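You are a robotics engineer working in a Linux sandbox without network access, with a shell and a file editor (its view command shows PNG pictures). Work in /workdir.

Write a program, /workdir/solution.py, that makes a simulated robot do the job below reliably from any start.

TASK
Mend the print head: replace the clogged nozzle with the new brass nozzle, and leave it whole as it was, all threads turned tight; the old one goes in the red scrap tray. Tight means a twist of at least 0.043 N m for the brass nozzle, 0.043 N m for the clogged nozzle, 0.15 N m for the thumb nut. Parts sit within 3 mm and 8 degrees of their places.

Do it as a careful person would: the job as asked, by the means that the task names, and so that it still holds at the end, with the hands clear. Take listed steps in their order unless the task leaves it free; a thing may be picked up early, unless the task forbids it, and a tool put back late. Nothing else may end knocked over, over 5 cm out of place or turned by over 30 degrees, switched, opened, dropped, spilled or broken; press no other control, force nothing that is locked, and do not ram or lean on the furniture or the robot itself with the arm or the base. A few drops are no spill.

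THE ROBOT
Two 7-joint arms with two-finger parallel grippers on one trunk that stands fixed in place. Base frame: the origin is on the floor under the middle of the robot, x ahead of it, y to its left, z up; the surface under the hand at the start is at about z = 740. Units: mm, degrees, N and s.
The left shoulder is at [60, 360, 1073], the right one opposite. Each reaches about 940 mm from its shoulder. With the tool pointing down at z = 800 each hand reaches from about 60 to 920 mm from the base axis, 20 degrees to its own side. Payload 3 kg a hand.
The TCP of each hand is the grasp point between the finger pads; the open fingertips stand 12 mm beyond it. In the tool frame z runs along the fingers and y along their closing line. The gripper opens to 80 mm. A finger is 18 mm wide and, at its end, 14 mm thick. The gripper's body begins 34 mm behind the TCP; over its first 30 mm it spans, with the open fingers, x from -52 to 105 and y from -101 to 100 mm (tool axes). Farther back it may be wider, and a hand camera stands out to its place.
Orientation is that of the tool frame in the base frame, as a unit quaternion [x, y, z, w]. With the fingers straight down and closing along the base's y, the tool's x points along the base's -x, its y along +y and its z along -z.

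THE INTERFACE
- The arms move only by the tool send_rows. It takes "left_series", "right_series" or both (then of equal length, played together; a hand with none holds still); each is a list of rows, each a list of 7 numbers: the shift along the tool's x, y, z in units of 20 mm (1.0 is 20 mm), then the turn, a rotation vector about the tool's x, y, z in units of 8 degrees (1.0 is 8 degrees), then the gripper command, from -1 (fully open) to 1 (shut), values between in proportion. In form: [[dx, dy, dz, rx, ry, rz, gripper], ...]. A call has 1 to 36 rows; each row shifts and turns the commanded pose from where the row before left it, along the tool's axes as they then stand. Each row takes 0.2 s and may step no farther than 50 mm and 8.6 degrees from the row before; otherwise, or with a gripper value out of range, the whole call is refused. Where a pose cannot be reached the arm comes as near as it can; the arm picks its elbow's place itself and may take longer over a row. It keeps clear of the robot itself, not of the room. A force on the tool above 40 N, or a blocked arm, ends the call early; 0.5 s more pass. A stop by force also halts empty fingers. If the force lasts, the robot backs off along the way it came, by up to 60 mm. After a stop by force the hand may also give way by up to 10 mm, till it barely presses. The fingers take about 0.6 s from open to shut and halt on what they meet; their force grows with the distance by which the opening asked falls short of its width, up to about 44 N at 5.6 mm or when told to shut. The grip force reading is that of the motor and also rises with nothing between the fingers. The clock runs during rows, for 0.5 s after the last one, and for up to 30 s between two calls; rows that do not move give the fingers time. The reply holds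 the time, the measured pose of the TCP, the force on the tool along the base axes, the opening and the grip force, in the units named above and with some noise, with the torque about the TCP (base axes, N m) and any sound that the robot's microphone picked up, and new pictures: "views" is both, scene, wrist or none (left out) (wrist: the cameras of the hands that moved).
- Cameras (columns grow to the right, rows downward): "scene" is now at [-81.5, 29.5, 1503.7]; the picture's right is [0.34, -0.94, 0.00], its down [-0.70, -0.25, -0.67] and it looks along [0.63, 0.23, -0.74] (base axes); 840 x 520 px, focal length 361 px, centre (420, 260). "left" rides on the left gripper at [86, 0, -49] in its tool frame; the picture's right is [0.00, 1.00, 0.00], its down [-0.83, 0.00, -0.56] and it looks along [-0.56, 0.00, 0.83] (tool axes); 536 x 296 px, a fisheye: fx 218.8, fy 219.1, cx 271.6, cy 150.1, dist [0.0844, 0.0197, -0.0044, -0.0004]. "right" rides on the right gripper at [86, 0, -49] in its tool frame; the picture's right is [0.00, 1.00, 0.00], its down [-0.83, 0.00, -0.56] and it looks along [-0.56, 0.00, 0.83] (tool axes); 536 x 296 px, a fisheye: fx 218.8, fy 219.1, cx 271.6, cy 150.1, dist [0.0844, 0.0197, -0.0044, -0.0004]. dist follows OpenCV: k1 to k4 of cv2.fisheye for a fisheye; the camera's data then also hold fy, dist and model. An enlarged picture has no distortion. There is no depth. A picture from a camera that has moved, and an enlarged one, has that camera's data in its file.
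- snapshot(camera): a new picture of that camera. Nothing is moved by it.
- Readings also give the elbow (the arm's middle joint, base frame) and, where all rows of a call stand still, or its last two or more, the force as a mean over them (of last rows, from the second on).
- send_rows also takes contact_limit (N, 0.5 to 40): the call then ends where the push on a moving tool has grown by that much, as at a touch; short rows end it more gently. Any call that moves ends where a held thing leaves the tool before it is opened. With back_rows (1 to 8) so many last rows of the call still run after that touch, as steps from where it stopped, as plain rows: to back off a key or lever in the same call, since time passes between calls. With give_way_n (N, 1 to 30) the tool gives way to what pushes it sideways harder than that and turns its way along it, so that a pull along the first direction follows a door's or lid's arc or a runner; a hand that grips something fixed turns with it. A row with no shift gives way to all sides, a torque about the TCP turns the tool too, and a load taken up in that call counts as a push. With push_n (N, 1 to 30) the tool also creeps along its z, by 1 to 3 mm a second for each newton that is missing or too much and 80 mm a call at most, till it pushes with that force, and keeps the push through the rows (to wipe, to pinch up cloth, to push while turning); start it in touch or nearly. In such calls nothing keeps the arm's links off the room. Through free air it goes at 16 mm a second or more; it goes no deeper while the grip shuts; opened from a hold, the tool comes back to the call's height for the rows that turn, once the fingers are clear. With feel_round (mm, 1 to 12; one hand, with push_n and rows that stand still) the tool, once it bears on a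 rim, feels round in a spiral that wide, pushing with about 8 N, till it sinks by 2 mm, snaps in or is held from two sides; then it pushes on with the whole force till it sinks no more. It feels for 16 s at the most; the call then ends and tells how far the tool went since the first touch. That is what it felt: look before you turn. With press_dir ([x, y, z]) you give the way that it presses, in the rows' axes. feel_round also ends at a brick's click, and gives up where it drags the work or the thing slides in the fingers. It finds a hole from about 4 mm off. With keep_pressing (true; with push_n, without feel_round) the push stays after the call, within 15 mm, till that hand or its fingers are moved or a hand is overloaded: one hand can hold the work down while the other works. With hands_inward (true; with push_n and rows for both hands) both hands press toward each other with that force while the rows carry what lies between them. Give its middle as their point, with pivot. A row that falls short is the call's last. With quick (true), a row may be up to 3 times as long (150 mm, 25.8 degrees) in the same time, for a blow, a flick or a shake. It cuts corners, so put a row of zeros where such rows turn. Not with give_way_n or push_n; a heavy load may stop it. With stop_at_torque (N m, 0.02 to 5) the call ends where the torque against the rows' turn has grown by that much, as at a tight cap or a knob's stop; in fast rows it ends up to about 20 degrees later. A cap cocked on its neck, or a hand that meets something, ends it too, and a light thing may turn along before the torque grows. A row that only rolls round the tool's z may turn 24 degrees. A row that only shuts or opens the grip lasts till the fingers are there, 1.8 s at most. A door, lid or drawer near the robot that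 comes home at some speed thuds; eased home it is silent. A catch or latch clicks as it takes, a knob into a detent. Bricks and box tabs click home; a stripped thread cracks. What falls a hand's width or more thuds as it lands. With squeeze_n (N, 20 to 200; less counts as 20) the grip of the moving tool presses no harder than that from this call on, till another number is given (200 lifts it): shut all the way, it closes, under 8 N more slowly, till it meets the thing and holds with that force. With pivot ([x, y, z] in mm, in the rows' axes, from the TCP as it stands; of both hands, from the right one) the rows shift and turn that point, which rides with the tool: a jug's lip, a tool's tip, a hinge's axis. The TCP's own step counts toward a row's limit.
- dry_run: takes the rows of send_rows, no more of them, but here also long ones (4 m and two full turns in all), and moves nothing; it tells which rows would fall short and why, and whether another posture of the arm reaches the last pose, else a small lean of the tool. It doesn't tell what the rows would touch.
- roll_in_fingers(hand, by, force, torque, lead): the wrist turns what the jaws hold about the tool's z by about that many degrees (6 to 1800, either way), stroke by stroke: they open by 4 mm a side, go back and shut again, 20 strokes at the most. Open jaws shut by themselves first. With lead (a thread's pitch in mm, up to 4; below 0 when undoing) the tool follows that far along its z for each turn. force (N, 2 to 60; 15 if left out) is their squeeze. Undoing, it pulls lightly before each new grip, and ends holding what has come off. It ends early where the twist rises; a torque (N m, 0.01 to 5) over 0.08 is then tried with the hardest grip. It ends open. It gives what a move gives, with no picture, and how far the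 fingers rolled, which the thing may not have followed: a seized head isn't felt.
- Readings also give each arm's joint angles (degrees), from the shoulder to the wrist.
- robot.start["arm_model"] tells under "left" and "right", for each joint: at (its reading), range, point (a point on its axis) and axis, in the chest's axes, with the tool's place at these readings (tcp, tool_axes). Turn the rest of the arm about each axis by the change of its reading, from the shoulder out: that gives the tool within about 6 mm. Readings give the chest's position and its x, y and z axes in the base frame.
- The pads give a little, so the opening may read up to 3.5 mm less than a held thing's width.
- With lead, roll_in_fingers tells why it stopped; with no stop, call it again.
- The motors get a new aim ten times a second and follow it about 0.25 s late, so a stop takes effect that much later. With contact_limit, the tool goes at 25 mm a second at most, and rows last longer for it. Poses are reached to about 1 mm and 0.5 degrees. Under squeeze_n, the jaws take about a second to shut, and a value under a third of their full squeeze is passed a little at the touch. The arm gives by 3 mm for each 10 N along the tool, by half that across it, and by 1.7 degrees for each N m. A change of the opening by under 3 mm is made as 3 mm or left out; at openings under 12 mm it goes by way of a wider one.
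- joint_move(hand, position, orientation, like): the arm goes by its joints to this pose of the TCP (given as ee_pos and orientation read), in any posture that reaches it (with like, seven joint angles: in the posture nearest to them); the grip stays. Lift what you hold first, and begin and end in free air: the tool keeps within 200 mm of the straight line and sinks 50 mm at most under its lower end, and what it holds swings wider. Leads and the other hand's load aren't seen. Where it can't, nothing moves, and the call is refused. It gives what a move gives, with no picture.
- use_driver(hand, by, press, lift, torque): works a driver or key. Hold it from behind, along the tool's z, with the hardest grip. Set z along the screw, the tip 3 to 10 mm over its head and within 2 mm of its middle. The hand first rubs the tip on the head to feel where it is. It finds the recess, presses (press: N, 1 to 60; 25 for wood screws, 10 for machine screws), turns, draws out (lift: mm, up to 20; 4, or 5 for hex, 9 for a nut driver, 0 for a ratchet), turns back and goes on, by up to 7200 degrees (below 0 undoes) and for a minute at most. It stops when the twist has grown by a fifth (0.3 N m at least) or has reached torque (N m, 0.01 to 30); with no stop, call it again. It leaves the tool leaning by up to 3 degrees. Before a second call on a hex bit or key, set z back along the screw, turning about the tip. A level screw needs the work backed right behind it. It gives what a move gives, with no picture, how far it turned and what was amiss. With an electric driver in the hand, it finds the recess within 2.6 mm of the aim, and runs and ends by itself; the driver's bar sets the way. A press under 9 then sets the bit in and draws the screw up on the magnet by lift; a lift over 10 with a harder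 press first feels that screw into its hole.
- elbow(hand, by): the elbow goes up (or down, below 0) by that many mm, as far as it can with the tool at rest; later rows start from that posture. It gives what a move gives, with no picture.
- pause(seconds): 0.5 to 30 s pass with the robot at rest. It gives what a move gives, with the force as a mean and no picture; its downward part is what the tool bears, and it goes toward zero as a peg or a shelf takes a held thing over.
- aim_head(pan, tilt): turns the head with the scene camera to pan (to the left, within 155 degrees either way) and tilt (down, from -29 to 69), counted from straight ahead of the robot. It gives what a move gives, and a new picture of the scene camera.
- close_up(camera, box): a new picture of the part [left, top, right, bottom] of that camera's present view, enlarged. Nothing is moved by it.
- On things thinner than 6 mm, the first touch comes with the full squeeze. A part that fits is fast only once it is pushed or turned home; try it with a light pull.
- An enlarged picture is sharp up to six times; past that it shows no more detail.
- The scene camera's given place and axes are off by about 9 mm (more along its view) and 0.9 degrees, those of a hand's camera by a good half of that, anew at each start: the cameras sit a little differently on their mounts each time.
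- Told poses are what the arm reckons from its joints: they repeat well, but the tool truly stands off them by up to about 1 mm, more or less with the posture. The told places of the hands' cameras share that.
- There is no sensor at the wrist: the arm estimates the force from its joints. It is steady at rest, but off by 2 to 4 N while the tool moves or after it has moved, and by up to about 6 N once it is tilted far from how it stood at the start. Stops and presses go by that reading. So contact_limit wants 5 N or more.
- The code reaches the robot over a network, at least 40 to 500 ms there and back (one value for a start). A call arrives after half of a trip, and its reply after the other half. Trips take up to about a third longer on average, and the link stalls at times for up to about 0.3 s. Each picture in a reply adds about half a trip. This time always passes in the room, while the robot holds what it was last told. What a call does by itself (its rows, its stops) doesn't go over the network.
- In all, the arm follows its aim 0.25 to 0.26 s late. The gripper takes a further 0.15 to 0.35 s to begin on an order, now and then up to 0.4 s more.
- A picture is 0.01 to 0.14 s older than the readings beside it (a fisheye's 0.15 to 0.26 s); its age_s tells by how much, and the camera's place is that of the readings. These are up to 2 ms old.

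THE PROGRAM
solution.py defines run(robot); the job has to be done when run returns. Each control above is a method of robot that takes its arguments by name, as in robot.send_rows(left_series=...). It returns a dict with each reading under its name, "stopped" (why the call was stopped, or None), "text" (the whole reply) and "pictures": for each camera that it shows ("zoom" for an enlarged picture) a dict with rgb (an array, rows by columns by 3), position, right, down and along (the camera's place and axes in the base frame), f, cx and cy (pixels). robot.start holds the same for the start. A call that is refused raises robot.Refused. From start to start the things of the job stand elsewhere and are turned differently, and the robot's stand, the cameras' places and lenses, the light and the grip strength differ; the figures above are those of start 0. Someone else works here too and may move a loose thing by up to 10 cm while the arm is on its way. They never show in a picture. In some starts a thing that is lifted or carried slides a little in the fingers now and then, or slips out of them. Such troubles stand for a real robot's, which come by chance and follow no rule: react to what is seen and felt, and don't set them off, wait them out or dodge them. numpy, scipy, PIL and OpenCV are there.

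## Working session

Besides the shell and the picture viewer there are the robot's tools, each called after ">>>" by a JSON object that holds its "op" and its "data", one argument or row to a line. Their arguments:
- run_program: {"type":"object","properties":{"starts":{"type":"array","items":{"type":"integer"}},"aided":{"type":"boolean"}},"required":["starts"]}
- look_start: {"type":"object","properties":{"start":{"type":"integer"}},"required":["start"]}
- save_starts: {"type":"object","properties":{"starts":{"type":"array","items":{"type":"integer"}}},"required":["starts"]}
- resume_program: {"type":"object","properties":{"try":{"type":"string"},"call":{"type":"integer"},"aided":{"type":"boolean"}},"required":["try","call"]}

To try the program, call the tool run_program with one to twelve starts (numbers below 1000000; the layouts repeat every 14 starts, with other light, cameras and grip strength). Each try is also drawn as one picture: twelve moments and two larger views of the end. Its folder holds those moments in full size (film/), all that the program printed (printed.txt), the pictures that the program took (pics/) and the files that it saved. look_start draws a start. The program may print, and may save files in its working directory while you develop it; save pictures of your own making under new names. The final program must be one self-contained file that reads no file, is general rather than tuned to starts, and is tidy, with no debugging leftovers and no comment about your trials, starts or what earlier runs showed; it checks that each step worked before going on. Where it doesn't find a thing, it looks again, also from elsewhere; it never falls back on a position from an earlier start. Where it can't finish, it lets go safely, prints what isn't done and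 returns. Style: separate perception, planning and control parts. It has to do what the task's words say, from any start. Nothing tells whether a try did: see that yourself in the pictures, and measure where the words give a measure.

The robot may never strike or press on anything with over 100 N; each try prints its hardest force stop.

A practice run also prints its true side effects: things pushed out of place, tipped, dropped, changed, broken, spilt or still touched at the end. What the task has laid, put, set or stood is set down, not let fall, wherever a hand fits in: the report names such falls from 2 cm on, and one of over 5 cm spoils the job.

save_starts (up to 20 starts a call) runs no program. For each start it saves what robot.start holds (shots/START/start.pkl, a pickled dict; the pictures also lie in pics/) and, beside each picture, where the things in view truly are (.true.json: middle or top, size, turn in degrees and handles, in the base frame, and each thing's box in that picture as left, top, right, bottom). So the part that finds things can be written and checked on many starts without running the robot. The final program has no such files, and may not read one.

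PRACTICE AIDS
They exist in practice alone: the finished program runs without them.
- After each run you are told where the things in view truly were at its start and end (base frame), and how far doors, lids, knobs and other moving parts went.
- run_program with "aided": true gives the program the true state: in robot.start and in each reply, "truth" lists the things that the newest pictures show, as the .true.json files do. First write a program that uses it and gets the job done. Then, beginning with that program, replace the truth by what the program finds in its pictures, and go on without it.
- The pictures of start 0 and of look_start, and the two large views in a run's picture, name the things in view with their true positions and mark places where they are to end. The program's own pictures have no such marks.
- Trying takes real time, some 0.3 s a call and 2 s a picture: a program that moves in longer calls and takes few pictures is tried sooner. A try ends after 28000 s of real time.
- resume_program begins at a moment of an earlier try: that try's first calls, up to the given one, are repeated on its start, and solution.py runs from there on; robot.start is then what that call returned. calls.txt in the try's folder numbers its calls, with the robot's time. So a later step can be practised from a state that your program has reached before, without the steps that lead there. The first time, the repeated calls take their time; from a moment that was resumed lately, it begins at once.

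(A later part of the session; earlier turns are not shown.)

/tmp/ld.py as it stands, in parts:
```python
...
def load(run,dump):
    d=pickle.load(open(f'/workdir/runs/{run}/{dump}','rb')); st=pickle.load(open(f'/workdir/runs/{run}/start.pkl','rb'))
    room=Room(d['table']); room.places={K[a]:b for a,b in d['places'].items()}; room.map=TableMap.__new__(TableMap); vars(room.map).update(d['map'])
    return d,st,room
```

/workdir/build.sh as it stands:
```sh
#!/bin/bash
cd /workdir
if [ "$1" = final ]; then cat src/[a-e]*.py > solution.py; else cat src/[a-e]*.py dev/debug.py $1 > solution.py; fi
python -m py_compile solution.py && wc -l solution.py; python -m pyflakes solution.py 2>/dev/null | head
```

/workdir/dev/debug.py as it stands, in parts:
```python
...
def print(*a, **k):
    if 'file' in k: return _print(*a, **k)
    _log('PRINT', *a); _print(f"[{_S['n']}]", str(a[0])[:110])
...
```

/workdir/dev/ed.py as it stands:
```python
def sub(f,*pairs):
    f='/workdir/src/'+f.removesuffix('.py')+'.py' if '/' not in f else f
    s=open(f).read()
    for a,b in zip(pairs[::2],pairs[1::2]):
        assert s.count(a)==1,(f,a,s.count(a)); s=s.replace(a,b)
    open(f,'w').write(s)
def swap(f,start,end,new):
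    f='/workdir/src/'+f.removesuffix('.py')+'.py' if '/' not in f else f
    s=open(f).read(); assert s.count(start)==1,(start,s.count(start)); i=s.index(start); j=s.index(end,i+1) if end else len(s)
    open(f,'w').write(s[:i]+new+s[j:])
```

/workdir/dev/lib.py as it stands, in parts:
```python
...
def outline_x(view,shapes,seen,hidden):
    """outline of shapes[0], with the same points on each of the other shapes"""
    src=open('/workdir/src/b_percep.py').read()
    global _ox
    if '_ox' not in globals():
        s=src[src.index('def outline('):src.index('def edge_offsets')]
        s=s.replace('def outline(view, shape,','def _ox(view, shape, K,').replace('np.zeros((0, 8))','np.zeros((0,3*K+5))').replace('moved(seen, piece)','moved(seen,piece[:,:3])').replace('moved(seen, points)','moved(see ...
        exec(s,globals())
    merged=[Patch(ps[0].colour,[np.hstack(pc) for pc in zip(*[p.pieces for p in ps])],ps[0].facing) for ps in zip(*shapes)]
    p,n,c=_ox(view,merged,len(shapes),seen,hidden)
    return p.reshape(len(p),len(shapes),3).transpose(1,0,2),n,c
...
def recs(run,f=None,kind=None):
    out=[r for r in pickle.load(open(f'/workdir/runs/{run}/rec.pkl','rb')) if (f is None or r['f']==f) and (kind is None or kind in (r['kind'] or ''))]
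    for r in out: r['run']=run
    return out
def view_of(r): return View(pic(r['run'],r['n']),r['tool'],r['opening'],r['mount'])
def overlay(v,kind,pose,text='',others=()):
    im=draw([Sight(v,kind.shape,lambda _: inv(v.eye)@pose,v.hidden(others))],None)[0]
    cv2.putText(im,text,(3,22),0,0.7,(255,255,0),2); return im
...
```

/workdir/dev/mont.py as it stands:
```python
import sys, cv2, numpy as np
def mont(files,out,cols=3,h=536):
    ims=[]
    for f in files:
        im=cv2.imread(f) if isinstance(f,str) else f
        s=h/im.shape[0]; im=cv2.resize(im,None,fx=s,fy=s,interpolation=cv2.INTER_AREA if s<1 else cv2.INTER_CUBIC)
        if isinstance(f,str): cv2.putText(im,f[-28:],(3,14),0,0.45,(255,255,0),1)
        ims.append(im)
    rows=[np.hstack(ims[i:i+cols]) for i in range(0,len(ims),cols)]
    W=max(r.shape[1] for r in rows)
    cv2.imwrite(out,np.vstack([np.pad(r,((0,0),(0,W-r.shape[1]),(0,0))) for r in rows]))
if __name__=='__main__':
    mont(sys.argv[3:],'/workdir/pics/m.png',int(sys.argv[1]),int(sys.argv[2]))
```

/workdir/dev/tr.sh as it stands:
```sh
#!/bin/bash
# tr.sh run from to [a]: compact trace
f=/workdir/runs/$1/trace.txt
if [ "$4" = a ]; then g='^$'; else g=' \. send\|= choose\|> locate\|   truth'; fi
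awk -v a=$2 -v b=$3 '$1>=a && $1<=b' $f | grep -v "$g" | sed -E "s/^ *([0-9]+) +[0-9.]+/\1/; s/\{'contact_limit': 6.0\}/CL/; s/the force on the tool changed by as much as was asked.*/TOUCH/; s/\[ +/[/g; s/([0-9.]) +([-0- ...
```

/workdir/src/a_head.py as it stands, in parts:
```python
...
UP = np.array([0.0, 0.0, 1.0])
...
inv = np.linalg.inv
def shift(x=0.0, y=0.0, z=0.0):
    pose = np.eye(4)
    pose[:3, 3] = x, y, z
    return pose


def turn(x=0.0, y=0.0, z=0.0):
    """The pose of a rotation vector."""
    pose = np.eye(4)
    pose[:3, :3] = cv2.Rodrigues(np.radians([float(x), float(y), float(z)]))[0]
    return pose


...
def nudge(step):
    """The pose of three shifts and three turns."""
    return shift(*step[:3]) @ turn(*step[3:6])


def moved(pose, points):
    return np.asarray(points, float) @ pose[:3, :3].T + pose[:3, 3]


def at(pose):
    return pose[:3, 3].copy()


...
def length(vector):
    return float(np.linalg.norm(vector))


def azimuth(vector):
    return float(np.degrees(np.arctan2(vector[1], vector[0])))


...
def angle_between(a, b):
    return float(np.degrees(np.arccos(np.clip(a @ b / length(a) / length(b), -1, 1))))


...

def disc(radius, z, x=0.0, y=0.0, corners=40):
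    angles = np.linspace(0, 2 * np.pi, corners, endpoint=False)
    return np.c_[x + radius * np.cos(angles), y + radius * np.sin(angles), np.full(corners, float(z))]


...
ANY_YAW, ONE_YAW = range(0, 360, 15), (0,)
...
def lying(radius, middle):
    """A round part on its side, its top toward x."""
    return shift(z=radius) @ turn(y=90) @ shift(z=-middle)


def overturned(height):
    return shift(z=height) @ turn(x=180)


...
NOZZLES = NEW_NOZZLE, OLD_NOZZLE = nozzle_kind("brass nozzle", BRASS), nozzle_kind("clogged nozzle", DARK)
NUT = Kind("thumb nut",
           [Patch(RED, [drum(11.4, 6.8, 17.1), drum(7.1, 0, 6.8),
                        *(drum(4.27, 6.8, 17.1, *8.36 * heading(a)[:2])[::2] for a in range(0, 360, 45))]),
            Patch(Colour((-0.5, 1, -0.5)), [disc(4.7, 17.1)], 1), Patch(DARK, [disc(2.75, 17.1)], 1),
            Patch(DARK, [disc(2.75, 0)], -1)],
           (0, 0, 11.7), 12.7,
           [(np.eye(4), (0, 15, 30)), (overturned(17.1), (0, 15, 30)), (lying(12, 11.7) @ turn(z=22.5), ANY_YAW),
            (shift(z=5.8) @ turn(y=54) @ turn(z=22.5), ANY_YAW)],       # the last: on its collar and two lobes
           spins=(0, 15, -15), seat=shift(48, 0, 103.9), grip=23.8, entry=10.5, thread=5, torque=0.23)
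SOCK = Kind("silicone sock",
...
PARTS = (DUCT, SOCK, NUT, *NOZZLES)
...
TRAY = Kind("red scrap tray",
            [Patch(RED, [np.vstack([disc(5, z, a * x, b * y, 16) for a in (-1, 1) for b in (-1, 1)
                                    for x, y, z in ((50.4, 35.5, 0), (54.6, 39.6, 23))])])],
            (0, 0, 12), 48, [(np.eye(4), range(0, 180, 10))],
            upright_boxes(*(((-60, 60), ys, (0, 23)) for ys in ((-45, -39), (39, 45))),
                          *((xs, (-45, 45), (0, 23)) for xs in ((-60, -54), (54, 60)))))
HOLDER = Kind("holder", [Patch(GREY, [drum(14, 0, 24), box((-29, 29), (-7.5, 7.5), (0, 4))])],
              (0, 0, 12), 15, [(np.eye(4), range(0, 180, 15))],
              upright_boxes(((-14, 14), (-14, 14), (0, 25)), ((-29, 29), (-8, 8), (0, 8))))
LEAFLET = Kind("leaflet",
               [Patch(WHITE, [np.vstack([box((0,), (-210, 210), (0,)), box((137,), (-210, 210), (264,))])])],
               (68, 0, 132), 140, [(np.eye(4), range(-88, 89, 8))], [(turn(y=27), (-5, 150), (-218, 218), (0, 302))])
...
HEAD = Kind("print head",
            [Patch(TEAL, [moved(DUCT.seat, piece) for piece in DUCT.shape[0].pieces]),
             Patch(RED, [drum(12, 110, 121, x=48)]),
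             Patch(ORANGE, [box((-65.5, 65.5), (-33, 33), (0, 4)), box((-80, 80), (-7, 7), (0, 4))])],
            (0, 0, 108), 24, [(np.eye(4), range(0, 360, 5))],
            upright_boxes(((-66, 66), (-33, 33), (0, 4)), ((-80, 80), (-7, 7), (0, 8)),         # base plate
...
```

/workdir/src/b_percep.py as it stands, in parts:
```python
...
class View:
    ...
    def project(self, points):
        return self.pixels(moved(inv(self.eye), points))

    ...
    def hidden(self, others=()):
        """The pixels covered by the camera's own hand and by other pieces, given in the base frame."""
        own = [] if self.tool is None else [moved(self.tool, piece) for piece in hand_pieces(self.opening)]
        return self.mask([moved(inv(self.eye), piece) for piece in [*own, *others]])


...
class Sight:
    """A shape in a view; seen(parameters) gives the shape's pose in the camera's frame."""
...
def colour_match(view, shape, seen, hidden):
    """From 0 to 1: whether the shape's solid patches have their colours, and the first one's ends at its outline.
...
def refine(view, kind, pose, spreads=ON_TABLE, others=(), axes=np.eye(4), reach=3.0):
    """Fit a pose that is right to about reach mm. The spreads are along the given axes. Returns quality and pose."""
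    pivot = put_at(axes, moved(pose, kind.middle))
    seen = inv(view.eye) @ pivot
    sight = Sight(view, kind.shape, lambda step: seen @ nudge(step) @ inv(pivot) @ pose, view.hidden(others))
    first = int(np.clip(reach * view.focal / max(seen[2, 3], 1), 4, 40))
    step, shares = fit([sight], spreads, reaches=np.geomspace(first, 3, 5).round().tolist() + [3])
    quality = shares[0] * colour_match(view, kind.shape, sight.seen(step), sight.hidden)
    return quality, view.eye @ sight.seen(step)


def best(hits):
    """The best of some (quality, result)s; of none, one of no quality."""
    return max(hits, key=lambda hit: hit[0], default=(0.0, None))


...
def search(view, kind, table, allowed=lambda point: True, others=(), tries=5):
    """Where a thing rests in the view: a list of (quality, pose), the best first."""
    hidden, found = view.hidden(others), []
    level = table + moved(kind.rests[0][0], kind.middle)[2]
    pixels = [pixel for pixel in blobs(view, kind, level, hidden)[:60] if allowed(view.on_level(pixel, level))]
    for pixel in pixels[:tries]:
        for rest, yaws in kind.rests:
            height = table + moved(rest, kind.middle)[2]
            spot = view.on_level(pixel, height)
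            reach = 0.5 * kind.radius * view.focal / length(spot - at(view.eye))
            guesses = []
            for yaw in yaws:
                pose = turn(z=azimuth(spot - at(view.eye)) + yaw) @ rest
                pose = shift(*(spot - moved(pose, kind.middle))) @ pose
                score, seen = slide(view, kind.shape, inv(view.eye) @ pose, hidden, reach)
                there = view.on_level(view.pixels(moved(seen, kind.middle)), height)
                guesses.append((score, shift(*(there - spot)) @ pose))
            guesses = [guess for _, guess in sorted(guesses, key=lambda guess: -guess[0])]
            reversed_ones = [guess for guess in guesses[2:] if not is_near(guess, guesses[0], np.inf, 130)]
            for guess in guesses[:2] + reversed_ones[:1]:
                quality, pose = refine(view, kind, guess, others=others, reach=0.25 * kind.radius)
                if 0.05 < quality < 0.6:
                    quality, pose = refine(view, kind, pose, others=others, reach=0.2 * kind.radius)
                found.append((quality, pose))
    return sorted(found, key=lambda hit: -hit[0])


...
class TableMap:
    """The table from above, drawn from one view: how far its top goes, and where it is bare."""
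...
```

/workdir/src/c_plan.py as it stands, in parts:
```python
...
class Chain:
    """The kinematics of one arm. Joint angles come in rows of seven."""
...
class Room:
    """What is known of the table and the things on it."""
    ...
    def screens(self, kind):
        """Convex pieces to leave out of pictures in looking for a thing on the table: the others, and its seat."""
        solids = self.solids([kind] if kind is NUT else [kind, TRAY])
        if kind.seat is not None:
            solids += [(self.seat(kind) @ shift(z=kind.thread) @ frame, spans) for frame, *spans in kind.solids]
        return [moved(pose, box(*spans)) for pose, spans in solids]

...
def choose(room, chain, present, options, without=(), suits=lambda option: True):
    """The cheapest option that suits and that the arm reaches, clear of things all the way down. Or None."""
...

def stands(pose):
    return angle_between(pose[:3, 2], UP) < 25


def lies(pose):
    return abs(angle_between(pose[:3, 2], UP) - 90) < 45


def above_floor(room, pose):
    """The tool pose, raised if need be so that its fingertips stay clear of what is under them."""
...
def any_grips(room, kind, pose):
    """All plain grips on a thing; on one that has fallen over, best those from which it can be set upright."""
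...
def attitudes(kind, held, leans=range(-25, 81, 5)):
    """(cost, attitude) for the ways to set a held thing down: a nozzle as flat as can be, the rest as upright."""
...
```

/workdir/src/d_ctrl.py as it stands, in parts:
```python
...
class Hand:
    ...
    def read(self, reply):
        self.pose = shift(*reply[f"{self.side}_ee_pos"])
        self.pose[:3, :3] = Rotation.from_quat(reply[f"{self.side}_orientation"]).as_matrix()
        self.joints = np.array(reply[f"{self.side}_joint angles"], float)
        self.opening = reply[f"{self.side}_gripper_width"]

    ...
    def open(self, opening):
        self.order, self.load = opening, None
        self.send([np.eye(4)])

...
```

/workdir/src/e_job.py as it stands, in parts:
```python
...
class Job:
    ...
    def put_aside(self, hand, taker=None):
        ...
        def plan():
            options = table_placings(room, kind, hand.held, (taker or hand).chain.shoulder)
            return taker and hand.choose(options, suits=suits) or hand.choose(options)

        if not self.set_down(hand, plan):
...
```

```bash
cd /workdir && cat > /tmp/a.py <<'E'
exec(open('/workdir/dev/lib.py').read())
run='040_start104'
def crop(im,v,p,r):
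    c=v.project(p).astype(int); im=cv2.copyMakeBorder(im,r+400,r+400,r+400,r+400,0); return im[c[1]+400:c[1]+400+2*r,c[0]+400:c[0]+400+2*r].copy()
ims=[]
for r in recs(run,'search','nut'):
    if r['n'] in (334,347,364,370):
        v=view_of(r); spot=np.array([589,17,750.])
        for dz in (0,):
            pose=shift(589,17,740.8)@turn(z=-14)@shift(x=-7)@NUT.rests[3][0]
            q,pose=refine(v,NUT,pose,reach=3)
            q2,pose2=refine(v,NUT,pose,spreads=(15,15,2,10,10,20),reach=3)
            print(r['n'],q,q2,angle_between(pose2[:3,2],UP),azimuth(pose2[:3,2]),moved(pose2,(0,0,8.5)),colour_match(v,NUT.shape,inv(v.eye)@pose,v.hidden()))
        p=moved(pose,NUT.middle); rr=int(22*v.focal/length(p-at(v.eye)))
        ims.append(cv2.resize(crop(((v.rgb[...,::-1]/255.)**0.7*255).astype('uint8'),v,p,rr),(310,310),interpolation=cv2.INTER_CUBIC))
        ims.append(cv2.resize(crop(overlay(v,NUT,pose),v,p,rr),(310,310),interpolation=cv2.INTER_CUBIC))
mont(ims,'/workdir/pics/m.png',4,310)
E
python /tmp/a.py; grep -A1 'search pic334' runs/040_start104/trace.txt | tail -1
```

```text
334 0.5948343079922027 0.9906542056074766 52.59903185661648 -20.297447580785622 [589.31  16.67 751.43] 1
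347 0.3766079770032339 0.8792701863354038 51.93270854141227 -19.3354336450147 [588.69  16.45 751.93] 1
364 0.305010775862069 0.929185520361991 50.973814496332096 -21.28740639666948 [590.04  16.8  752.47] 1
370 0.3088815789473684 0.9553571428571429 50.94555073113345 -20.506708559156014 [589.88  16.9  752.19] 1
 333  826.4       truth [589.0, 17.0, 751.0] yaw 67.0 tilt 53 mine [591.   15.6 752.8] tilt 90.0 
```

View /workdir/pics/m.png

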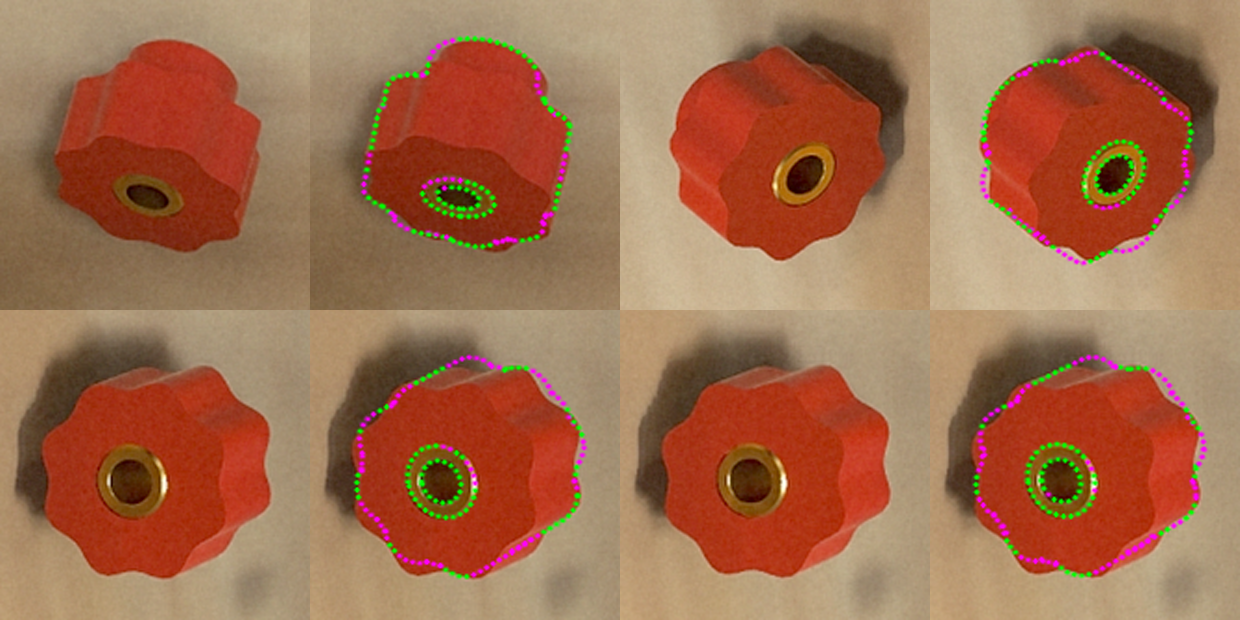

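```bash
cd /workdir && cat > /tmp/e.py <<'E'
exec(open('/workdir/dev/ed.py').read())
sub('c_plan','''def stands(pose):
    return angle_between(pose[:3, 2], UP) < 25


def lies(pose):
    return abs(angle_between(pose[:3, 2], UP) - 90) < 45


''','')
sub('a_head','''def disc(radius''','''def stands(pose):
    return angle_between(pose[:3, 2], UP) < 25


def lies(pose):
    return abs(angle_between(pose[:3, 2], UP) - 90) < 45


def disc(radius''',
'''           [(np.eye(4), (0, 15, 30)), (overturned(17.1), (0, 15, 30)), (lying(12, 11.7) @ turn(z=22.5), ANY_YAW),
            (shift(z=5.8) @ turn(y=54) @ turn(z=22.5), ANY_YAW)],       # the last: on its collar and two lobes
''','''           [(np.eye(4), (0, 15, 30)), (overturned(17.1), (0, 15, 30)), (lying(12.2, 11.7), ANY_YAW),
            (shift(z=5.7) @ turn(y=53), ANY_YAW)],      # the last: on the edges of its collar and its lobes
''')
sub('b_percep','''    sight = Sight(view, kind.shape, lambda step: seen @ nudge(step) @ inv(pivot) @ pose, view.hidden(others))
''','''    sight = Sight(view, kind.shape, lambda step: seen @ nudge(step) @ inv(pivot) @ pose @ turn(z=step[6]),
                  view.hidden(others))
    spreads = (*spreads, max(kind.spins) * lies(pose))      # a thing on its side may have rolled
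''',
'''                    quality, pose = refine(view, kind, pose, others=others, reach=0.2 * kind.radius)
''','''                    quality, pose = best(refine(view, kind, pose @ turn(z=spin), others=others, reach=0.2 * kind.radius)
                                         for spin in kind.spins)
''')
E
python /tmp/e.py && ./build.sh; awk 'length>120{print FILENAME": "FNR}' src/*.py;  cat > /tmp/a.py <<'E'
exec(open('/workdir/dev/lib.py').read())
import time
run='040_start104'
d=pickle.load(open(f'/workdir/runs/{run}/dump_324_setback.pkl','rb')); st=pickle.load(open(f'/workdir/runs/{run}/start.pkl','rb'))
K={k.name:k for k in (*PARTS,TRAY,HOLDER,LEAFLET,HEAD)}
room=Room(d['table']); room.places={K[a]:b for a,b in d['places'].items()}; room.map=TableMap.__new__(TableMap); vars(room.map).update(d['map'])
k=0
for r in recs(run,'search','nut'):
    if r['n']>324 and r['res'] and r['res'][0][0]>0.1:
        v=view_of(r); t=time.time()
        spot=np.array([589,17,750.])
        h=search(v,NUT,room.table,lambda p:length(p-spot)<30,room.screens(NUT),2)
        print(r['n'],round(time.time()-t,1),[(float(round(q,2)),moved(p,(0,0,8.5)),round(angle_between(p[:3,2],UP)),round(azimuth(p[:3,2]))) for q,p in h[:4]]); k+=1
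        if h: pose=h[0][1]
        if k>7: break
room.places[NUT]=pose
for side in ('left','right'):
    ch=Chain(st,side); o=choose(room,ch,d['hands'][side]['joints'],any_grips(room,NUT,pose),[NUT])
    held=inv(o.pose)@pose
    print(side,o.cost,at(o.pose),o.pose[:3,2]*100,'axis in tool',held[:3,2]*100,at(held),[round(c,1) for c,_ in attitudes(NUT,held)])
# upright / lying nuts elsewhere must not be taken for leaning ones
n=0
for run in sorted(os.path.basename(p) for p in glob.glob('/workdir/runs/03[7-9]_start*'))[::2]:
    for r in recs(run,'locate','nut')[:1]:
        if not r.get('truth'): continue
        v=view_of(r); spot=np.array(r['truth']['centre'])
        h=search(v,NUT,r['res'][2,3] if r['truth']['tilt']==0 else 741,lambda p:length(p-spot)<30,(),2)
        print(run,r['truth']['tilt'],{t:float(round(max(q for q,p in h if round(angle_between(p[:3,2],UP))==t),2)) for t in {round(angle_between(p[:3,2],UP)) for q,p in h}})
E
python /tmp/a.py
```

```text
1949 solution.py
334 0.7 [(1.0, array([589.28,  16.67, 751.64]), 53, -21), (1.0, array([589.28,  16.67, 751.64]), 53, -21), (0.34, array([586.67,  16.85, 753.03]), 90, -12), (0.3, array([591.61,  14.29, 751.66]), 53, 111)]
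339 0.7 [(0.99, array([589.27,  16.68, 751.64]), 53, -20), (0.99, array([589.27,  16.68, 751.64]), 53, -20), (0.38, array([591.09,  16.01, 753.03]), 90, -19), (0.34, array([586.74,  16.94, 753.02]), 90, -12)]
347 0.7 [(0.88, array([588.49,  16.27, 751.64]), 53, -19), (0.87, array([588.49,  16.27, 751.64]), 53, -19), (0.41, array([590.93,  13.07, 751.66]), 53, 100), (0.36, array([589.79,  15.19, 749.31]), 0, 98)]
351 0.7 [(0.92, array([588.48,  16.45, 751.65]), 53, -19), (0.91, array([588.47,  16.44, 751.64]), 53, -19), (0.4, array([590.82,  13.15, 751.65]), 53, 97), (0.36, array([589.81,  15.07, 749.33]), 0, 7)]
353 0.7 [(0.92, array([588.43,  16.38, 751.64]), 53, -19), (0.92, array([588.43,  16.38, 751.64]), 53, -19), (0.36, array([589.76,  15.  , 749.33]), 0, 1), (0.36, array([590.8 ,  13.15, 751.63]), 53, 99)]
364 0.7 [(0.86, array([589.61,  17.41, 751.65]), 53, -21), (0.84, array([589.62,  17.43, 751.65]), 53, -22), (0.38, array([591.95,  16.62, 749.35]), 0, -108), (0.38, array([591.98,  16.67, 749.37]), 0, -72)]
370 0.7 [(0.91, array([589.6 ,  17.39, 751.65]), 53, -21), (0.9, array([589.6 ,  17.41, 751.65]), 53, -22), (0.42, array([591.89,  16.55, 749.35]), 0, -115), (0.4, array([591.88,  16.51, 749.36]), 0, -121)]
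376 0.7 [(0.94, array([589.13,  16.92, 751.61]), 53, -20), (0.94, array([589.11,  16.9 , 751.62]), 53, -20), (0.23, array([592.9 ,  15.82, 753.06]), 90, 171), (0.22, array([589.36,  14.75, 753.03]), 90, 28)]
left 8.98194542450793 [591.53  16.03 757.54] [   0.    0. -100.] axis in tool [-79.84   0.   -60.22] [ 9.34 -0.   11.05] [7.0, 8.2, 9.5, 10.7, 12.0, 13.2, 14.5, 15.7, 17.0, 18.2, 19.5, 20.7, 22.0, 23.2, 24.5, 25.7, 27.0, 28.2, 29.5, 30.7, 32.0, 33.2]
right 9.435853770202916 [591.53  16.03 757.54] [   0.    0. -100.] axis in tool [-79.84   0.   -60.22] [ 9.34 -0.   11.05] [7.0, 8.2, 9.5, 10.7, 12.0, 13.2, 14.5, 15.7, 17.0, 18.2, 19.5, 20.7, 22.0, 23.2, 24.5, 25.7, 27.0, 28.2, 29.5, 30.7, 32.0, 33.2]
037_start70 0 {0: 0.96, 90: 0.38, 180: 0.37, 53: 0.39}
037_start72 0 {0: 0.73, 90: 0.37, 180: 0.57, 53: 0.4}
037_start74 0 {0: 0.97, 90: 0.37, 180: 0.35, 53: 0.37}
037_start76 0 {0: 0.98, 90: 0.42, 180: 0.33, 53: 0.39}
037_start78 0 {0: 0.96, 90: 0.37, 180: 0.35, 53: 0.37}
037_start80 0 {0: 0.98, 90: 0.42, 180: 0.34, 53: 0.35}
038_start82 0 {0: 1.0, 90: 0.39, 180: 0.38, 53: 0.37}
038_start84 0 {0: 0.81, 90: 0.35, 180: 0.48, 53: 0.36}
038_start86 0 {0: 1.0, 90: 0.37, 180: 0.3, 53: 0.35}
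038_start88 0 {0: 1.0, 90: 0.41, 180: 0.34, 53: 0.36}
038_start90 0 {0: 1.0, 90: 0.38, 180: 0.32, 53: 0.38}
038_start92 0 {0: 0.98, 90: 0.42, 180: 0.35, 53: 0.38}
039_start100 0 {0: 0.99, 90: 0.4, 180: 0.29, 53: 0.36}
039_start102 0 {0: 0.98, 90: 0.37, 180: 0.35, 53: 0.34}
039_start82 0 {0: 0.99, 90: 0.43, 180: 0.36, 53: 0.35}
039_start94 0 {0: 1.0, 90: 0.39, 180: 0.33, 53: 0.35}
039_start96 0 {0: 0.86, 90: 0.34, 180: 0.34, 53: 0.32}
039_start98 0 {0: 0.97, 90: 0.38, 180: 0.31, 53: 0.34}
```

```bash
cd /workdir && python dev/mkres.py 040_start104 dump_324_setback.pkl 'job.back_off(); job.take_stock(); job.insist(lambda: job.put_on(NUT)); job.insist(job.check_tray); job.insist(job.withdraw)' && ./build.sh dev/res.py; sed -n '322,325p' runs/040_start104/calls.txt
```

```text
1960 solution.py
322 818.8 s send_rows
323 818.9 s close_up
324 820.3 s send_rows
325 821.5 s send_rows
```

>>> {"op": "resume_program", "data": {
  "try": "040_start104",
  "call": 324,
  "aided": true
}}

```text
start 104: the program ran to its end; ended at 1166 s after 118 calls; force stops 0; side effects: none; picture: runs/041_start104/film.png
truly, at the start (base frame, mm): fan duct middle [680.0, 3.0, 846.0], turned -90.0 degrees; brass nozzle middle [614.0, -118.0, 746.0], turned -22.0 degrees; thumb nut middle [680.0, 48.0, 852.0], turned -90.0 degrees; red scrap tray top [638.0, 150.0, 744.0], turned 29.0 degrees; red scrap tray middle [638.0, 150.0, 751.0], turned 29.0 degrees
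truly, at the end (base frame, mm): fan duct middle [680.0, 3.0, 846.0], turned -90.0 degrees; brass nozzle middle [680.0, 0.0, 839.0], turned -176.0 degrees; thumb nut middle [680.0, 48.0, 852.0], turned 79.0 degrees; clogged nozzle middle [636.0, 148.0, 751.0], turned 119.0 degrees; red scrap tray top [638.0, 150.0, 744.0], turned 29.0 degrees
calls 118 time 1166.1 cpu 104
```

```bash
cd /workdir && W=190 dev/tr.sh 041_start104 0 200 | grep -v 'search' | head -90; grep -n 'choose.*s$' runs/041_start104/trace.txt | cut -c1-150;  tail -8 runs/041_start104/trace.txt | cut -c1-200
```

```text
0 > back_off
2 > take_stock
5     located [638.5 149.3 740.6]z[0 0 100]y-151 truth [638.0, 150.0, 751.0] 29.0 0
6     located [620.6 138. 751.3]z[88 48 0]y119 truth [636.0, 148.0, 751.0] 119.0 90
6 > put_on nut
6  > find nut
7   = on_seat pic8 nut [680.1 47.7 844.7]z[0 0 100]y90 -> (0.87 0.00)
7   > scan left nut [679.9 -0.3 795.8] 1.50
9   = scan  -> (0.99 [583.2 18.6 746.5]z[75 -28 60]y-28)
9  > pick left nut .
9   > descend left nut .
9  = pick  -> False
9  > fetch nut (left right)
9   > pick_anyhow nut (left right)
9    > pick left nut any_grips
9     > descend left nut .
13         located [582.4 18.8 746.5]z[75 -27 60]y-26 truth [589.0, 17.0, 751.0] 67.0 53
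16      = lower left [591.2 15.7 757.6]z[0 0 -100]y160 2 -> -0.49
16     = descend  -> <c8.9 [591.2 15.7 757.6] s160 l0 w39 q[31,39,2,107,-3,34,15]>
18    = pick  -> True
18   = pick_anyhow  -> left
18  = fetch  -> left
18  > put_aside left left
18   > set_down left plan
22    = in_hand pic23 nut [8.8 -0. 10.6]z[-80 0 -60]y-174 -> ([8.7 -0.7 10.6]z[-79 8 -60]y180 True)
26    = lower left [578.4 18.8 755.9]z[37 21 -91]y-150 4 -> 1.08
28   = set_down  -> True
29     located [571.6 14.5 740.6]z[0 0 100]y67 truth [572.0, 15.0, 748.0] 113.0 0
29  > pick left nut .
29   > descend left nut .
32       located [572. 14.4 740.7]z[0 0 100]y68 truth [572.0, 15.0, 748.0] 113.0 0
36    = lower left [572. 14.4 759.5]z[0 0 -100]y-157 2 -> 0.59
36   = descend  -> <c0.0 [572. 14.4 759.5] s-157 l-0 w37 q[32,36,2,111,-2,32,58]>
38  = pick  -> True
38  > seat left nut
39   = in_hand pic40 nut [-0.6 -0. 19.3]z[0 0 -100]y135 -> ([-0.6 0.1 19.3]z[0 0 -100]y136 True)
44   = in_hand pic45 nut [-0.6 0.1 19.3]z[0 0 -100]y136 -> ([-0.6 0.2 19.3]z[0 0 -100]y135 True)
52   = lower left [679.7 47.3 868.]z[0 0 -100]y-165 3 2 -> 0.58
54  = seat  -> True
54  > fasten left nut
54   > hover_over_seat left nut
56   = hover_over_seat  -> <c0.0 [680.1 47.7 868.5] s-165 l-0 w37 q[26,36,1,92,-1,52,42]>
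56   > inspect_seat left nut
57    = on_seat pic58 nut [680.1 47.7 844.7]z[0 0 100]y90 -> (4.83 0.97)
57   = inspect_seat  -> 4.83
57   > reach_down left nut
57    > hover_over_seat left nut
59    = hover_over_seat  -> <c0.1 [680.1 47.7 868.5] s180 l0 w37 q[25,36,2,92,-2,52,27]>
65    = lower left [680.1 47.7 868.5]z[0 0 -100]y180 1.50 -> -0.32
75   . roll l 0 {'by': 360, 'lead': 0.8, 'force': 26, 'torque': 0.23} [680. 47.6 872.7] s15 l0 w 38.5 F [0.7 -1.2 -0.9] [1 44 32 92 -27 52 -122]  {'fingers rolled': 360.0, 'strokes': 3}
80   . roll l 0 {'by': 360, 'lead': 0.8, 'force': 26, 'torque': 0.23} [680.1 47.6 872.5] s0 l0 w 38.1 F [0.1 1.7 -0.9] [0 45 34 91 -29 54 -137]  {'fingers rolled': 360.0, 'strokes': 3}
85   . roll l 0 {'by': 360, 'lead': 0.8, 'force': 26, 'torque': 0.23} [680. 47.7 870.9] s0 l1 w 38.1 F [1.3 -2.2 -0.9] [-1 44 33 92 -29 52 -136]  {'fingers rolled': 360.0, 'strokes': 3}
90   . roll l 0 {'by': 360, 'lead': 0.8, 'force': 26, 'torque': 0.23} [678.9 47.6 870.6] s1 l-0 w 38.1 F [2.7 -2.1 -0.2] [0 45 33 91 -29 54 -136]  {'fingers rolled': 360.0, 'strokes': 3}
95   . roll l 0 {'by': 360, 'lead': 0.8, 'force': 26, 'torque': 0.23} [680.7 47.5 870.] s1 l-0 w 38.1 F [-0.4 -0.5 1.2] [0 45 33 91 -29 54 -136]  {'fingers rolled': 360.0, 'strokes': 3}
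100   . roll l 0 {'by': 360, 'lead': 0.8, 'force': 26, 'torque': 0.23} [679.5 47.3 868.9] s1 l0 w 38.1 F [1.9 -2.5 1.3] [0 45 33 91 -29 53 -136]  {'fingers rolled': 360.0, 'strokes': 3}
102   . roll l 0 {'by': 360, 'lead': 0.8, 'force': 26, 'torque': 0.23} [679.5 47.8 868.6] s158 l0 w 38.1 F [-0.1 -0.1 0.4] [22 39 6 92 -5 49 7] the twist at the wrist rose to the torque aske
104   . roll l 0 {'by': 360, 'lead': 0.8, 'force': 26, 'torque': 0.23} [679.8 47.5 869.] s-177 l0 w 38.1 F [1.3 -0.6 1.2] [26 39 1 92 -1 49 30] the twist at the wrist rose to the torque aske
106   > inspect_seat left nut
107    = on_seat pic108 nut [680.1 47.7 844.7]z[0 0 100]y90 -> (-0.36 0.93)
107   = inspect_seat  -> -0.36
107 > check_tray
110     located [637.6 150.4 741.1]z[0 0 100]y-151 truth [638.0, 150.0, 751.0] 29.0 0
111     located [620. 138.7 751.3]z[88 48 0]y-158 truth [636.0, 148.0, 751.0] 119.0 90
111  > scrap
111 > withdraw
118  . join l 0 {'position': '..', 'like': '..', 'orientation': '..'} [369.4 360.4 1100.8] s-180 l0 w 79.9 F [1.3 -1. 0.] [0 -46 0 154 0  71 0]
6058:  18  842.9    = choose left -> None 47.6s
12075:  22  880.9    = choose left -> None 45.6s
 111 1156.9 > withdraw 
 112 1160.0  . send l 10  [ 512.   201.  1099.2] s161 l-0 w 79.9 F [ 1.5 -1.9 -0.5]  
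 113 1160.8  . send l 1  [ 513.5  199.8 1100.5] s161 l-0 w 79.9 F [ 0.7 -1.9 -1.2]  
 114 1161.6  . send l 1  [ 513.   200.7 1100. ] s161 l0 w 79.9 F [ 0.5 -1.6 -1.6]  
 115 1162.4  . send l 1  [ 512.5  200.6 1100.2] s161 l0 w 79.9 F [ 0.1 -0.9 -1.3]  
 116 1163.2  . send l 1  [ 512.3  200.8 1100.1] s161 l-0 w 79.9 F [-0.1 -1.2 -1.1]  
 117 1164.2  . send l 2  [ 512.4  200.8 1100.1] s161 l-0 w 79.9 F [-0.2 -1.  -1. ]  
 118 1166.1  . join l 0 {'position': '..', 'like': '..', 'orientation': '..'} [ 369.4  360.4 1100.8] s-180 l0 w 79.9 F [ 1.3 -1.   0. ] [  0 -46   0 154   0  71   0] 
```

```bash
cd /workdir && cat > /tmp/e.py <<'E'
exec(open('/workdir/dev/ed.py').read())
sub('e_job','''            return taker and hand.choose(options, suits=suits) or hand.choose(options)
''','''            right_way_up = [option for option in options if kind in NOZZLES or stands(option.target)]
            return taker and hand.choose(right_way_up, suits=suits) or hand.choose(options)
''')
E
python /tmp/e.py && ./build.sh
```

```text
1950 solution.py
```

>>> {"op": "run_program", "data": {
  "starts": [109,110,116,117,118,119,120,121,122,123,124,125],
  "aided": true
}}

```text
start 109: the program ran to its end; ended at 1198 s after 435 calls; force stops 1, the hardest at 40 N; side effects: none; picture: runs/042_start109/film.png
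truly, at the start (base frame, mm): fan duct middle [549.0, 412.0, 846.0], turned -45.0 degrees; brass nozzle middle [526.0, 312.0, 746.0], turned -77.0 degrees; thumb nut middle [517.0, 444.0, 852.0], turned -45.0 degrees; red scrap tray top [717.0, 367.0, 744.0], turned 0.0 degrees; leaflet middle [692.0, 733.0, 873.0], turned -34.0 degrees
truly, at the end (base frame, mm): fan duct middle [549.0, 413.0, 846.0], turned -45.0 degrees; brass nozzle middle [551.0, 410.0, 839.0], turned 93.0 degrees; silicone sock middle [551.0, 410.0, 840.0], turned -48.0 degrees; thumb nut middle [517.0, 444.0, 852.0], turned -61.0 degrees; clogged nozzle middle [718.0, 372.0, 751.0], turned 150.0 degrees; red scrap tray top [717.0, 367.0, 744.0], turned 0.0 degrees
[183] Setback: Refused('it found no way there; nothing moved')
[434] The print head is mended.
calls 434 time 1197.8 cpu 29

start 110: the program ran to its end; ended at 1235 s after 435 calls; force stops 0; side effects: none; picture: runs/042_start110/film.png
truly, at the start (base frame, mm): fan duct middle [730.0, -47.0, 846.0], turned -90.0 degrees; brass nozzle middle [819.0, 24.0, 746.0], turned -93.0 degrees; thumb nut middle [730.0, -2.0, 852.0], turned -90.0 degrees; red scrap tray top [692.0, 146.0, 744.0], turned -67.0 degrees; red scrap tray middle [692.0, 146.0, 751.0], turned -67.0 degrees
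truly, at the end (base frame, mm): fan duct middle [730.0, -47.0, 846.0], turned -90.0 degrees; brass nozzle middle [730.0, -50.0, 839.0], turned 171.0 degrees; thumb nut middle [730.0, -2.0, 852.0], turned -110.0 degrees; clogged nozzle middle [687.0, 141.0, 751.0], turned -27.0 degrees; red scrap tray top [693.0, 146.0, 744.0], turned -67.0 degrees
[435] The print head is mended.
calls 435 time 1234.6 cpu 31

start 116: the program ran to its end; ended at 1281 s after 465 calls; force stops 0; side effects: none; picture: runs/042_start116/film.png
truly, at the start (base frame, mm): fan duct middle [730.0, 53.0, 846.0], turned -90.0 degrees; brass nozzle middle [798.0, -153.0, 746.0], turned -140.0 degrees; thumb nut middle [730.0, 98.0, 852.0], turned -90.0 degrees; red scrap tray top [851.0, -51.0, 744.0], turned -12.0 degrees
truly, at the end (base frame, mm): fan duct middle [730.0, 53.0, 846.0], turned -90.0 degrees; brass nozzle middle [730.0, 50.0, 839.0], turned -12.0 degrees; thumb nut middle [730.0, 98.0, 852.0], turned 39.0 degrees; clogged nozzle middle [864.0, -49.0, 751.0], turned -90.0 degrees; red scrap tray top [851.0, -51.0, 744.0], turned -12.0 degrees
[465] The print head is mended.
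calls 465 time 1281.0 cpu 44

start 117: the program ran to its end; ended at 1087 s after 393 calls; force stops 0; side effects: none; picture: runs/042_start117/film.png
truly, at the start (base frame, mm): fan duct middle [780.0, 53.0, 846.0], turned -90.0 degrees; brass nozzle middle [659.0, 108.0, 746.0], turned -82.0 degrees; thumb nut middle [780.0, 98.0, 852.0], turned -90.0 degrees; red scrap tray top [765.0, 280.0, 744.0], turned -105.0 degrees; red scrap tray middle [765.0, 280.0, 751.0], turned -105.0 degrees
truly, at the end (base frame, mm): fan duct middle [780.0, 53.0, 846.0], turned -90.0 degrees; brass nozzle middle [780.0, 50.0, 839.0], turned -170.0 degrees; thumb nut middle [780.0, 98.0, 852.0], turned 7.0 degrees; clogged nozzle middle [764.0, 283.0, 751.0], turned 177.0 degrees; red scrap tray top [765.0, 280.0, 744.0], turned -105.0 degrees
[393] The print head is mended.
calls 393 time 1087.2 cpu 19

start 118: the program ran to its end; ended at 1144 s after 424 calls; force stops 0; side effects: none; picture: runs/042_start118/film.png
truly, at the start (base frame, mm): fan duct middle [680.0, 3.0, 846.0], turned -90.0 degrees; brass nozzle middle [614.0, -118.0, 746.0], turned -22.0 degrees; silicone sock middle [680.0, 0.0, 840.0], turned -90.0 degrees; thumb nut middle [680.0, 48.0, 852.0], turned -90.0 degrees; red scrap tray top [638.0, 151.0, 744.0], turned 29.0 degrees; red scrap tray middle [638.0, 151.0, 751.0], turned 29.0 degrees
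truly, at the end (base frame, mm): fan duct middle [680.0, 3.0, 846.0], turned -90.0 degrees; brass nozzle middle [680.0, 0.0, 839.0], turned -149.0 degrees; silicone sock middle [680.0, 0.0, 840.0], turned -101.0 degrees; thumb nut middle [680.0, 48.0, 852.0], turned 17.0 degrees; clogged nozzle middle [641.0, 152.0, 751.0], turned 119.0 degrees; red scrap tray top [638.0, 150.0, 744.0], turned 29.0 degrees
[424] The print head is mended.
calls 424 time 1143.5 cpu 25

start 119: the program ran to its end; ended at 1255 s after 404 calls; force stops 0; side effects: none; picture: runs/042_start119/film.png
truly, at the start (base frame, mm): fan duct middle [680.0, 3.0, 846.0], turned -90.0 degrees; brass nozzle middle [652.0, -235.0, 746.0], turned 96.0 degrees; thumb nut middle [680.0, 48.0, 852.0], turned -90.0 degrees; red scrap tray top [704.0, 260.0, 744.0], turned -89.0 degrees; red scrap tray middle [704.0, 260.0, 751.0], turned -89.0 degrees
truly, at the end (base frame, mm): fan duct middle [680.0, 3.0, 846.0], turned -90.0 degrees; brass nozzle middle [680.0, 0.0, 839.0], turned 173.0 degrees; thumb nut middle [680.0, 48.0, 852.0], turned 55.0 degrees; clogged nozzle middle [706.0, 260.0, 751.0], turned 121.0 degrees; red scrap tray top [704.0, 259.0, 744.0], turned -89.0 degrees
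[404] The print head is mended.
calls 404 time 1255.3 cpu 28

start 120: the program ran to its end; ended at 1213 s after 458 calls; force stops 0; side effects: none; picture: runs/042_start120/film.png
truly, at the start (base frame, mm): fan duct middle [680.0, 53.0, 846.0], turned -90.0 degrees; brass nozzle middle [597.0, -73.0, 746.0], turned 51.0 degrees; silicone sock middle [680.0, 50.0, 840.0], turned -90.0 degrees; thumb nut middle [680.0, 98.0, 852.0], turned -90.0 degrees; red scrap tray top [717.0, 167.0, 744.0], turned 159.0 degrees; red scrap tray middle [717.0, 167.0, 751.0], turned 159.0 degrees
truly, at the end (base frame, mm): fan duct middle [680.0, 53.0, 846.0], turned -90.0 degrees; brass nozzle middle [680.0, 50.0, 839.0], turned 149.0 degrees; thumb nut middle [680.0, 98.0, 852.0], turned -113.0 degrees; clogged nozzle middle [706.0, 172.0, 750.0], turned 122.0 degrees; red scrap tray top [717.0, 168.0, 744.0], turned 159.0 degrees
[458] The print head is mended.
calls 458 time 1212.5 cpu 37

start 121: the program ran to its end; ended at 781 s after 397 calls; force stops 0; side effects: none; picture: runs/042_start121/film.png
truly, at the start (base frame, mm): fan duct middle [730.0, 53.0, 846.0], turned -90.0 degrees; thumb nut middle [730.0, 98.0, 852.0], turned -90.0 degrees; red scrap tray top [695.0, 276.0, 744.0], turned -83.0 degrees; red scrap tray middle [695.0, 276.0, 751.0], turned -83.0 degrees
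truly, at the end (base frame, mm): fan duct middle [628.0, 51.0, 748.0], turned -31.0 degrees; brass nozzle middle [778.0, 7.0, 746.0], turned 19.0 degrees; silicone sock middle [608.0, 189.0, 752.0], turned -31.0 degrees; thumb nut middle [634.0, 133.0, 751.0], turned 57.0 degrees; clogged nozzle middle [699.0, 279.0, 751.0], turned 120.0 degrees; red scrap tray top [694.0, 276.0, 744.0], turned -83.0 degrees
[108] Setback: the thumb nut has slipped out of the fingers
[251] Setback: the jaws have missed the brass nozzle
[287] Setback: no hand can get at the brass nozzle
[310] Setback: no hand can get at the brass nozzle
[335] Setback: no hand can get at the brass nozzle
[363] Setback: no hand can get at the brass nozzle
[392] Setback: no hand can get at the brass nozzle
[397] Not done: fit the brass nozzle; fit the silicone sock; fit the fan duct; fit the thumb nut; check the clogged 
calls 397 time 781.0 cpu 127

start 122: the program ran to its end; ended at 1123 s after 400 calls; force stops 0; side effects: none; picture: runs/042_start122/film.png
truly, at the start (base frame, mm): fan duct middle [780.0, 103.0, 846.0], turned -90.0 degrees; brass nozzle middle [708.0, 26.0, 746.0], turned -45.0 degrees; thumb nut middle [780.0, 148.0, 852.0], turned -90.0 degrees; red scrap tray top [703.0, 294.0, 744.0], turned -81.0 degrees; red scrap tray middle [703.0, 294.0, 751.0], turned -81.0 degrees
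truly, at the end (base frame, mm): fan duct middle [780.0, 103.0, 846.0], turned -90.0 degrees; brass nozzle middle [780.0, 100.0, 839.0], turned -151.0 degrees; thumb nut middle [780.0, 148.0, 852.0], turned 5.0 degrees; clogged nozzle middle [703.0, 296.0, 751.0], turned 118.0 degrees; red scrap tray top [703.0, 294.0, 744.0], turned -81.0 degrees
[400] The print head is mended.
calls 400 time 1123.4 cpu 26

start 123: the program ran to its end; ended at 1063 s after 414 calls; force stops 0; side effects: none; picture: runs/042_start123/film.png
truly, at the start (base frame, mm): fan duct middle [549.0, 412.0, 846.0], turned -45.0 degrees; brass nozzle middle [526.0, 312.0, 746.0], turned -77.0 degrees; silicone sock middle [551.0, 410.0, 840.0], turned -45.0 degrees; thumb nut middle [517.0, 444.0, 852.0], turned -45.0 degrees; red scrap tray top [717.0, 367.0, 744.0], turned 0.0 degrees
truly, at the end (base frame, mm): fan duct middle [549.0, 412.0, 846.0], turned -45.0 degrees; brass nozzle middle [551.0, 410.0, 839.0], turned -57.0 degrees; silicone sock middle [551.0, 410.0, 840.0], turned -45.0 degrees; thumb nut middle [517.0, 444.0, 852.0], turned -82.0 degrees; clogged nozzle middle [719.0, 371.0, 751.0], turned 151.0 degrees; red scrap tray top [717.0, 367.0, 744.0], turned 0.0 degrees
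[180] Setback: Refused('it found no way there; nothing moved')
[413] The print head is mended.
calls 413 time 1062.9 cpu 30

start 124: the program ran to its end; ended at 590 s after 243 calls; force stops 0; side effects: none; picture: runs/042_start124/film.png
truly, at the start (base frame, mm): fan duct middle [730.0, -47.0, 846.0], turned -90.0 degrees; brass nozzle middle [819.0, 24.0, 746.0], turned -93.0 degrees; silicone sock middle [730.0, -50.0, 840.0], turned -90.0 degrees; thumb nut middle [730.0, -2.0, 852.0], turned -90.0 degrees; red scrap tray top [692.0, 146.0, 744.0], turned -67.0 degrees; red scrap tray middle [692.0, 146.0, 751.0], turned -67.0 degrees
truly, at the end (base frame, mm): fan duct middle [629.0, -46.0, 748.0], turned -31.0 degrees; brass nozzle middle [906.0, 33.0, 747.0], turned -176.0 degrees; silicone sock middle [609.0, 90.0, 752.0], turned -30.0 degrees; thumb nut middle [629.0, 29.0, 748.0], turned 75.0 degrees; clogged nozzle middle [689.0, 145.0, 750.0], turned -61.0 degrees; red scrap tray top [691.0, 146.0, 744.0], turned -67.0 degrees
[202] Setback: no hand can get at the brass nozzle
[210] Setback: no hand can get at the brass nozzle
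[218] Setback: no hand can get at the brass nozzle
[226] Setback: no hand can get at the brass nozzle
[234] Setback: no hand can get at the brass nozzle
[242] Setback: no hand can get at the brass nozzle
[243] Not done: fit the brass nozzle; fit the silicone sock; fit the fan duct; fit the thumb nut; check the clogged 
calls 243 time 589.7 cpu 80

start 125: the program ran to its end; ended at 1112 s after 406 calls; force stops 0; side effects: none; picture: runs/042_start125/film.png
truly, at the start (base frame, mm): fan duct middle [680.0, 3.0, 846.0], turned -90.0 degrees; brass nozzle middle [588.0, -166.0, 746.0], turned 137.0 degrees; silicone sock middle [680.0, 0.0, 840.0], turned -90.0 degrees; thumb nut middle [680.0, 48.0, 852.0], turned -90.0 degrees; red scrap tray top [629.0, 159.0, 744.0], turned 44.0 degrees; red scrap tray middle [629.0, 159.0, 751.0], turned 44.0 degrees; leaflet middle [870.0, 63.0, 873.0], turned -101.0 degrees
truly, at the end (base frame, mm): fan duct middle [680.0, 3.0, 846.0], turned -90.0 degrees; brass nozzle middle [680.0, 0.0, 839.0], turned -162.0 degrees; silicone sock middle [680.0, 0.0, 840.0], turned -90.0 degrees; thumb nut middle [680.0, 48.0, 852.0], turned 59.0 degrees; clogged nozzle middle [628.0, 160.0, 751.0], turned 121.0 degrees; red scrap tray top [628.0, 159.0, 744.0], turned 44.0 degrees
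[406] The print head is mended.
calls 406 time 1111.6 cpu 19
```

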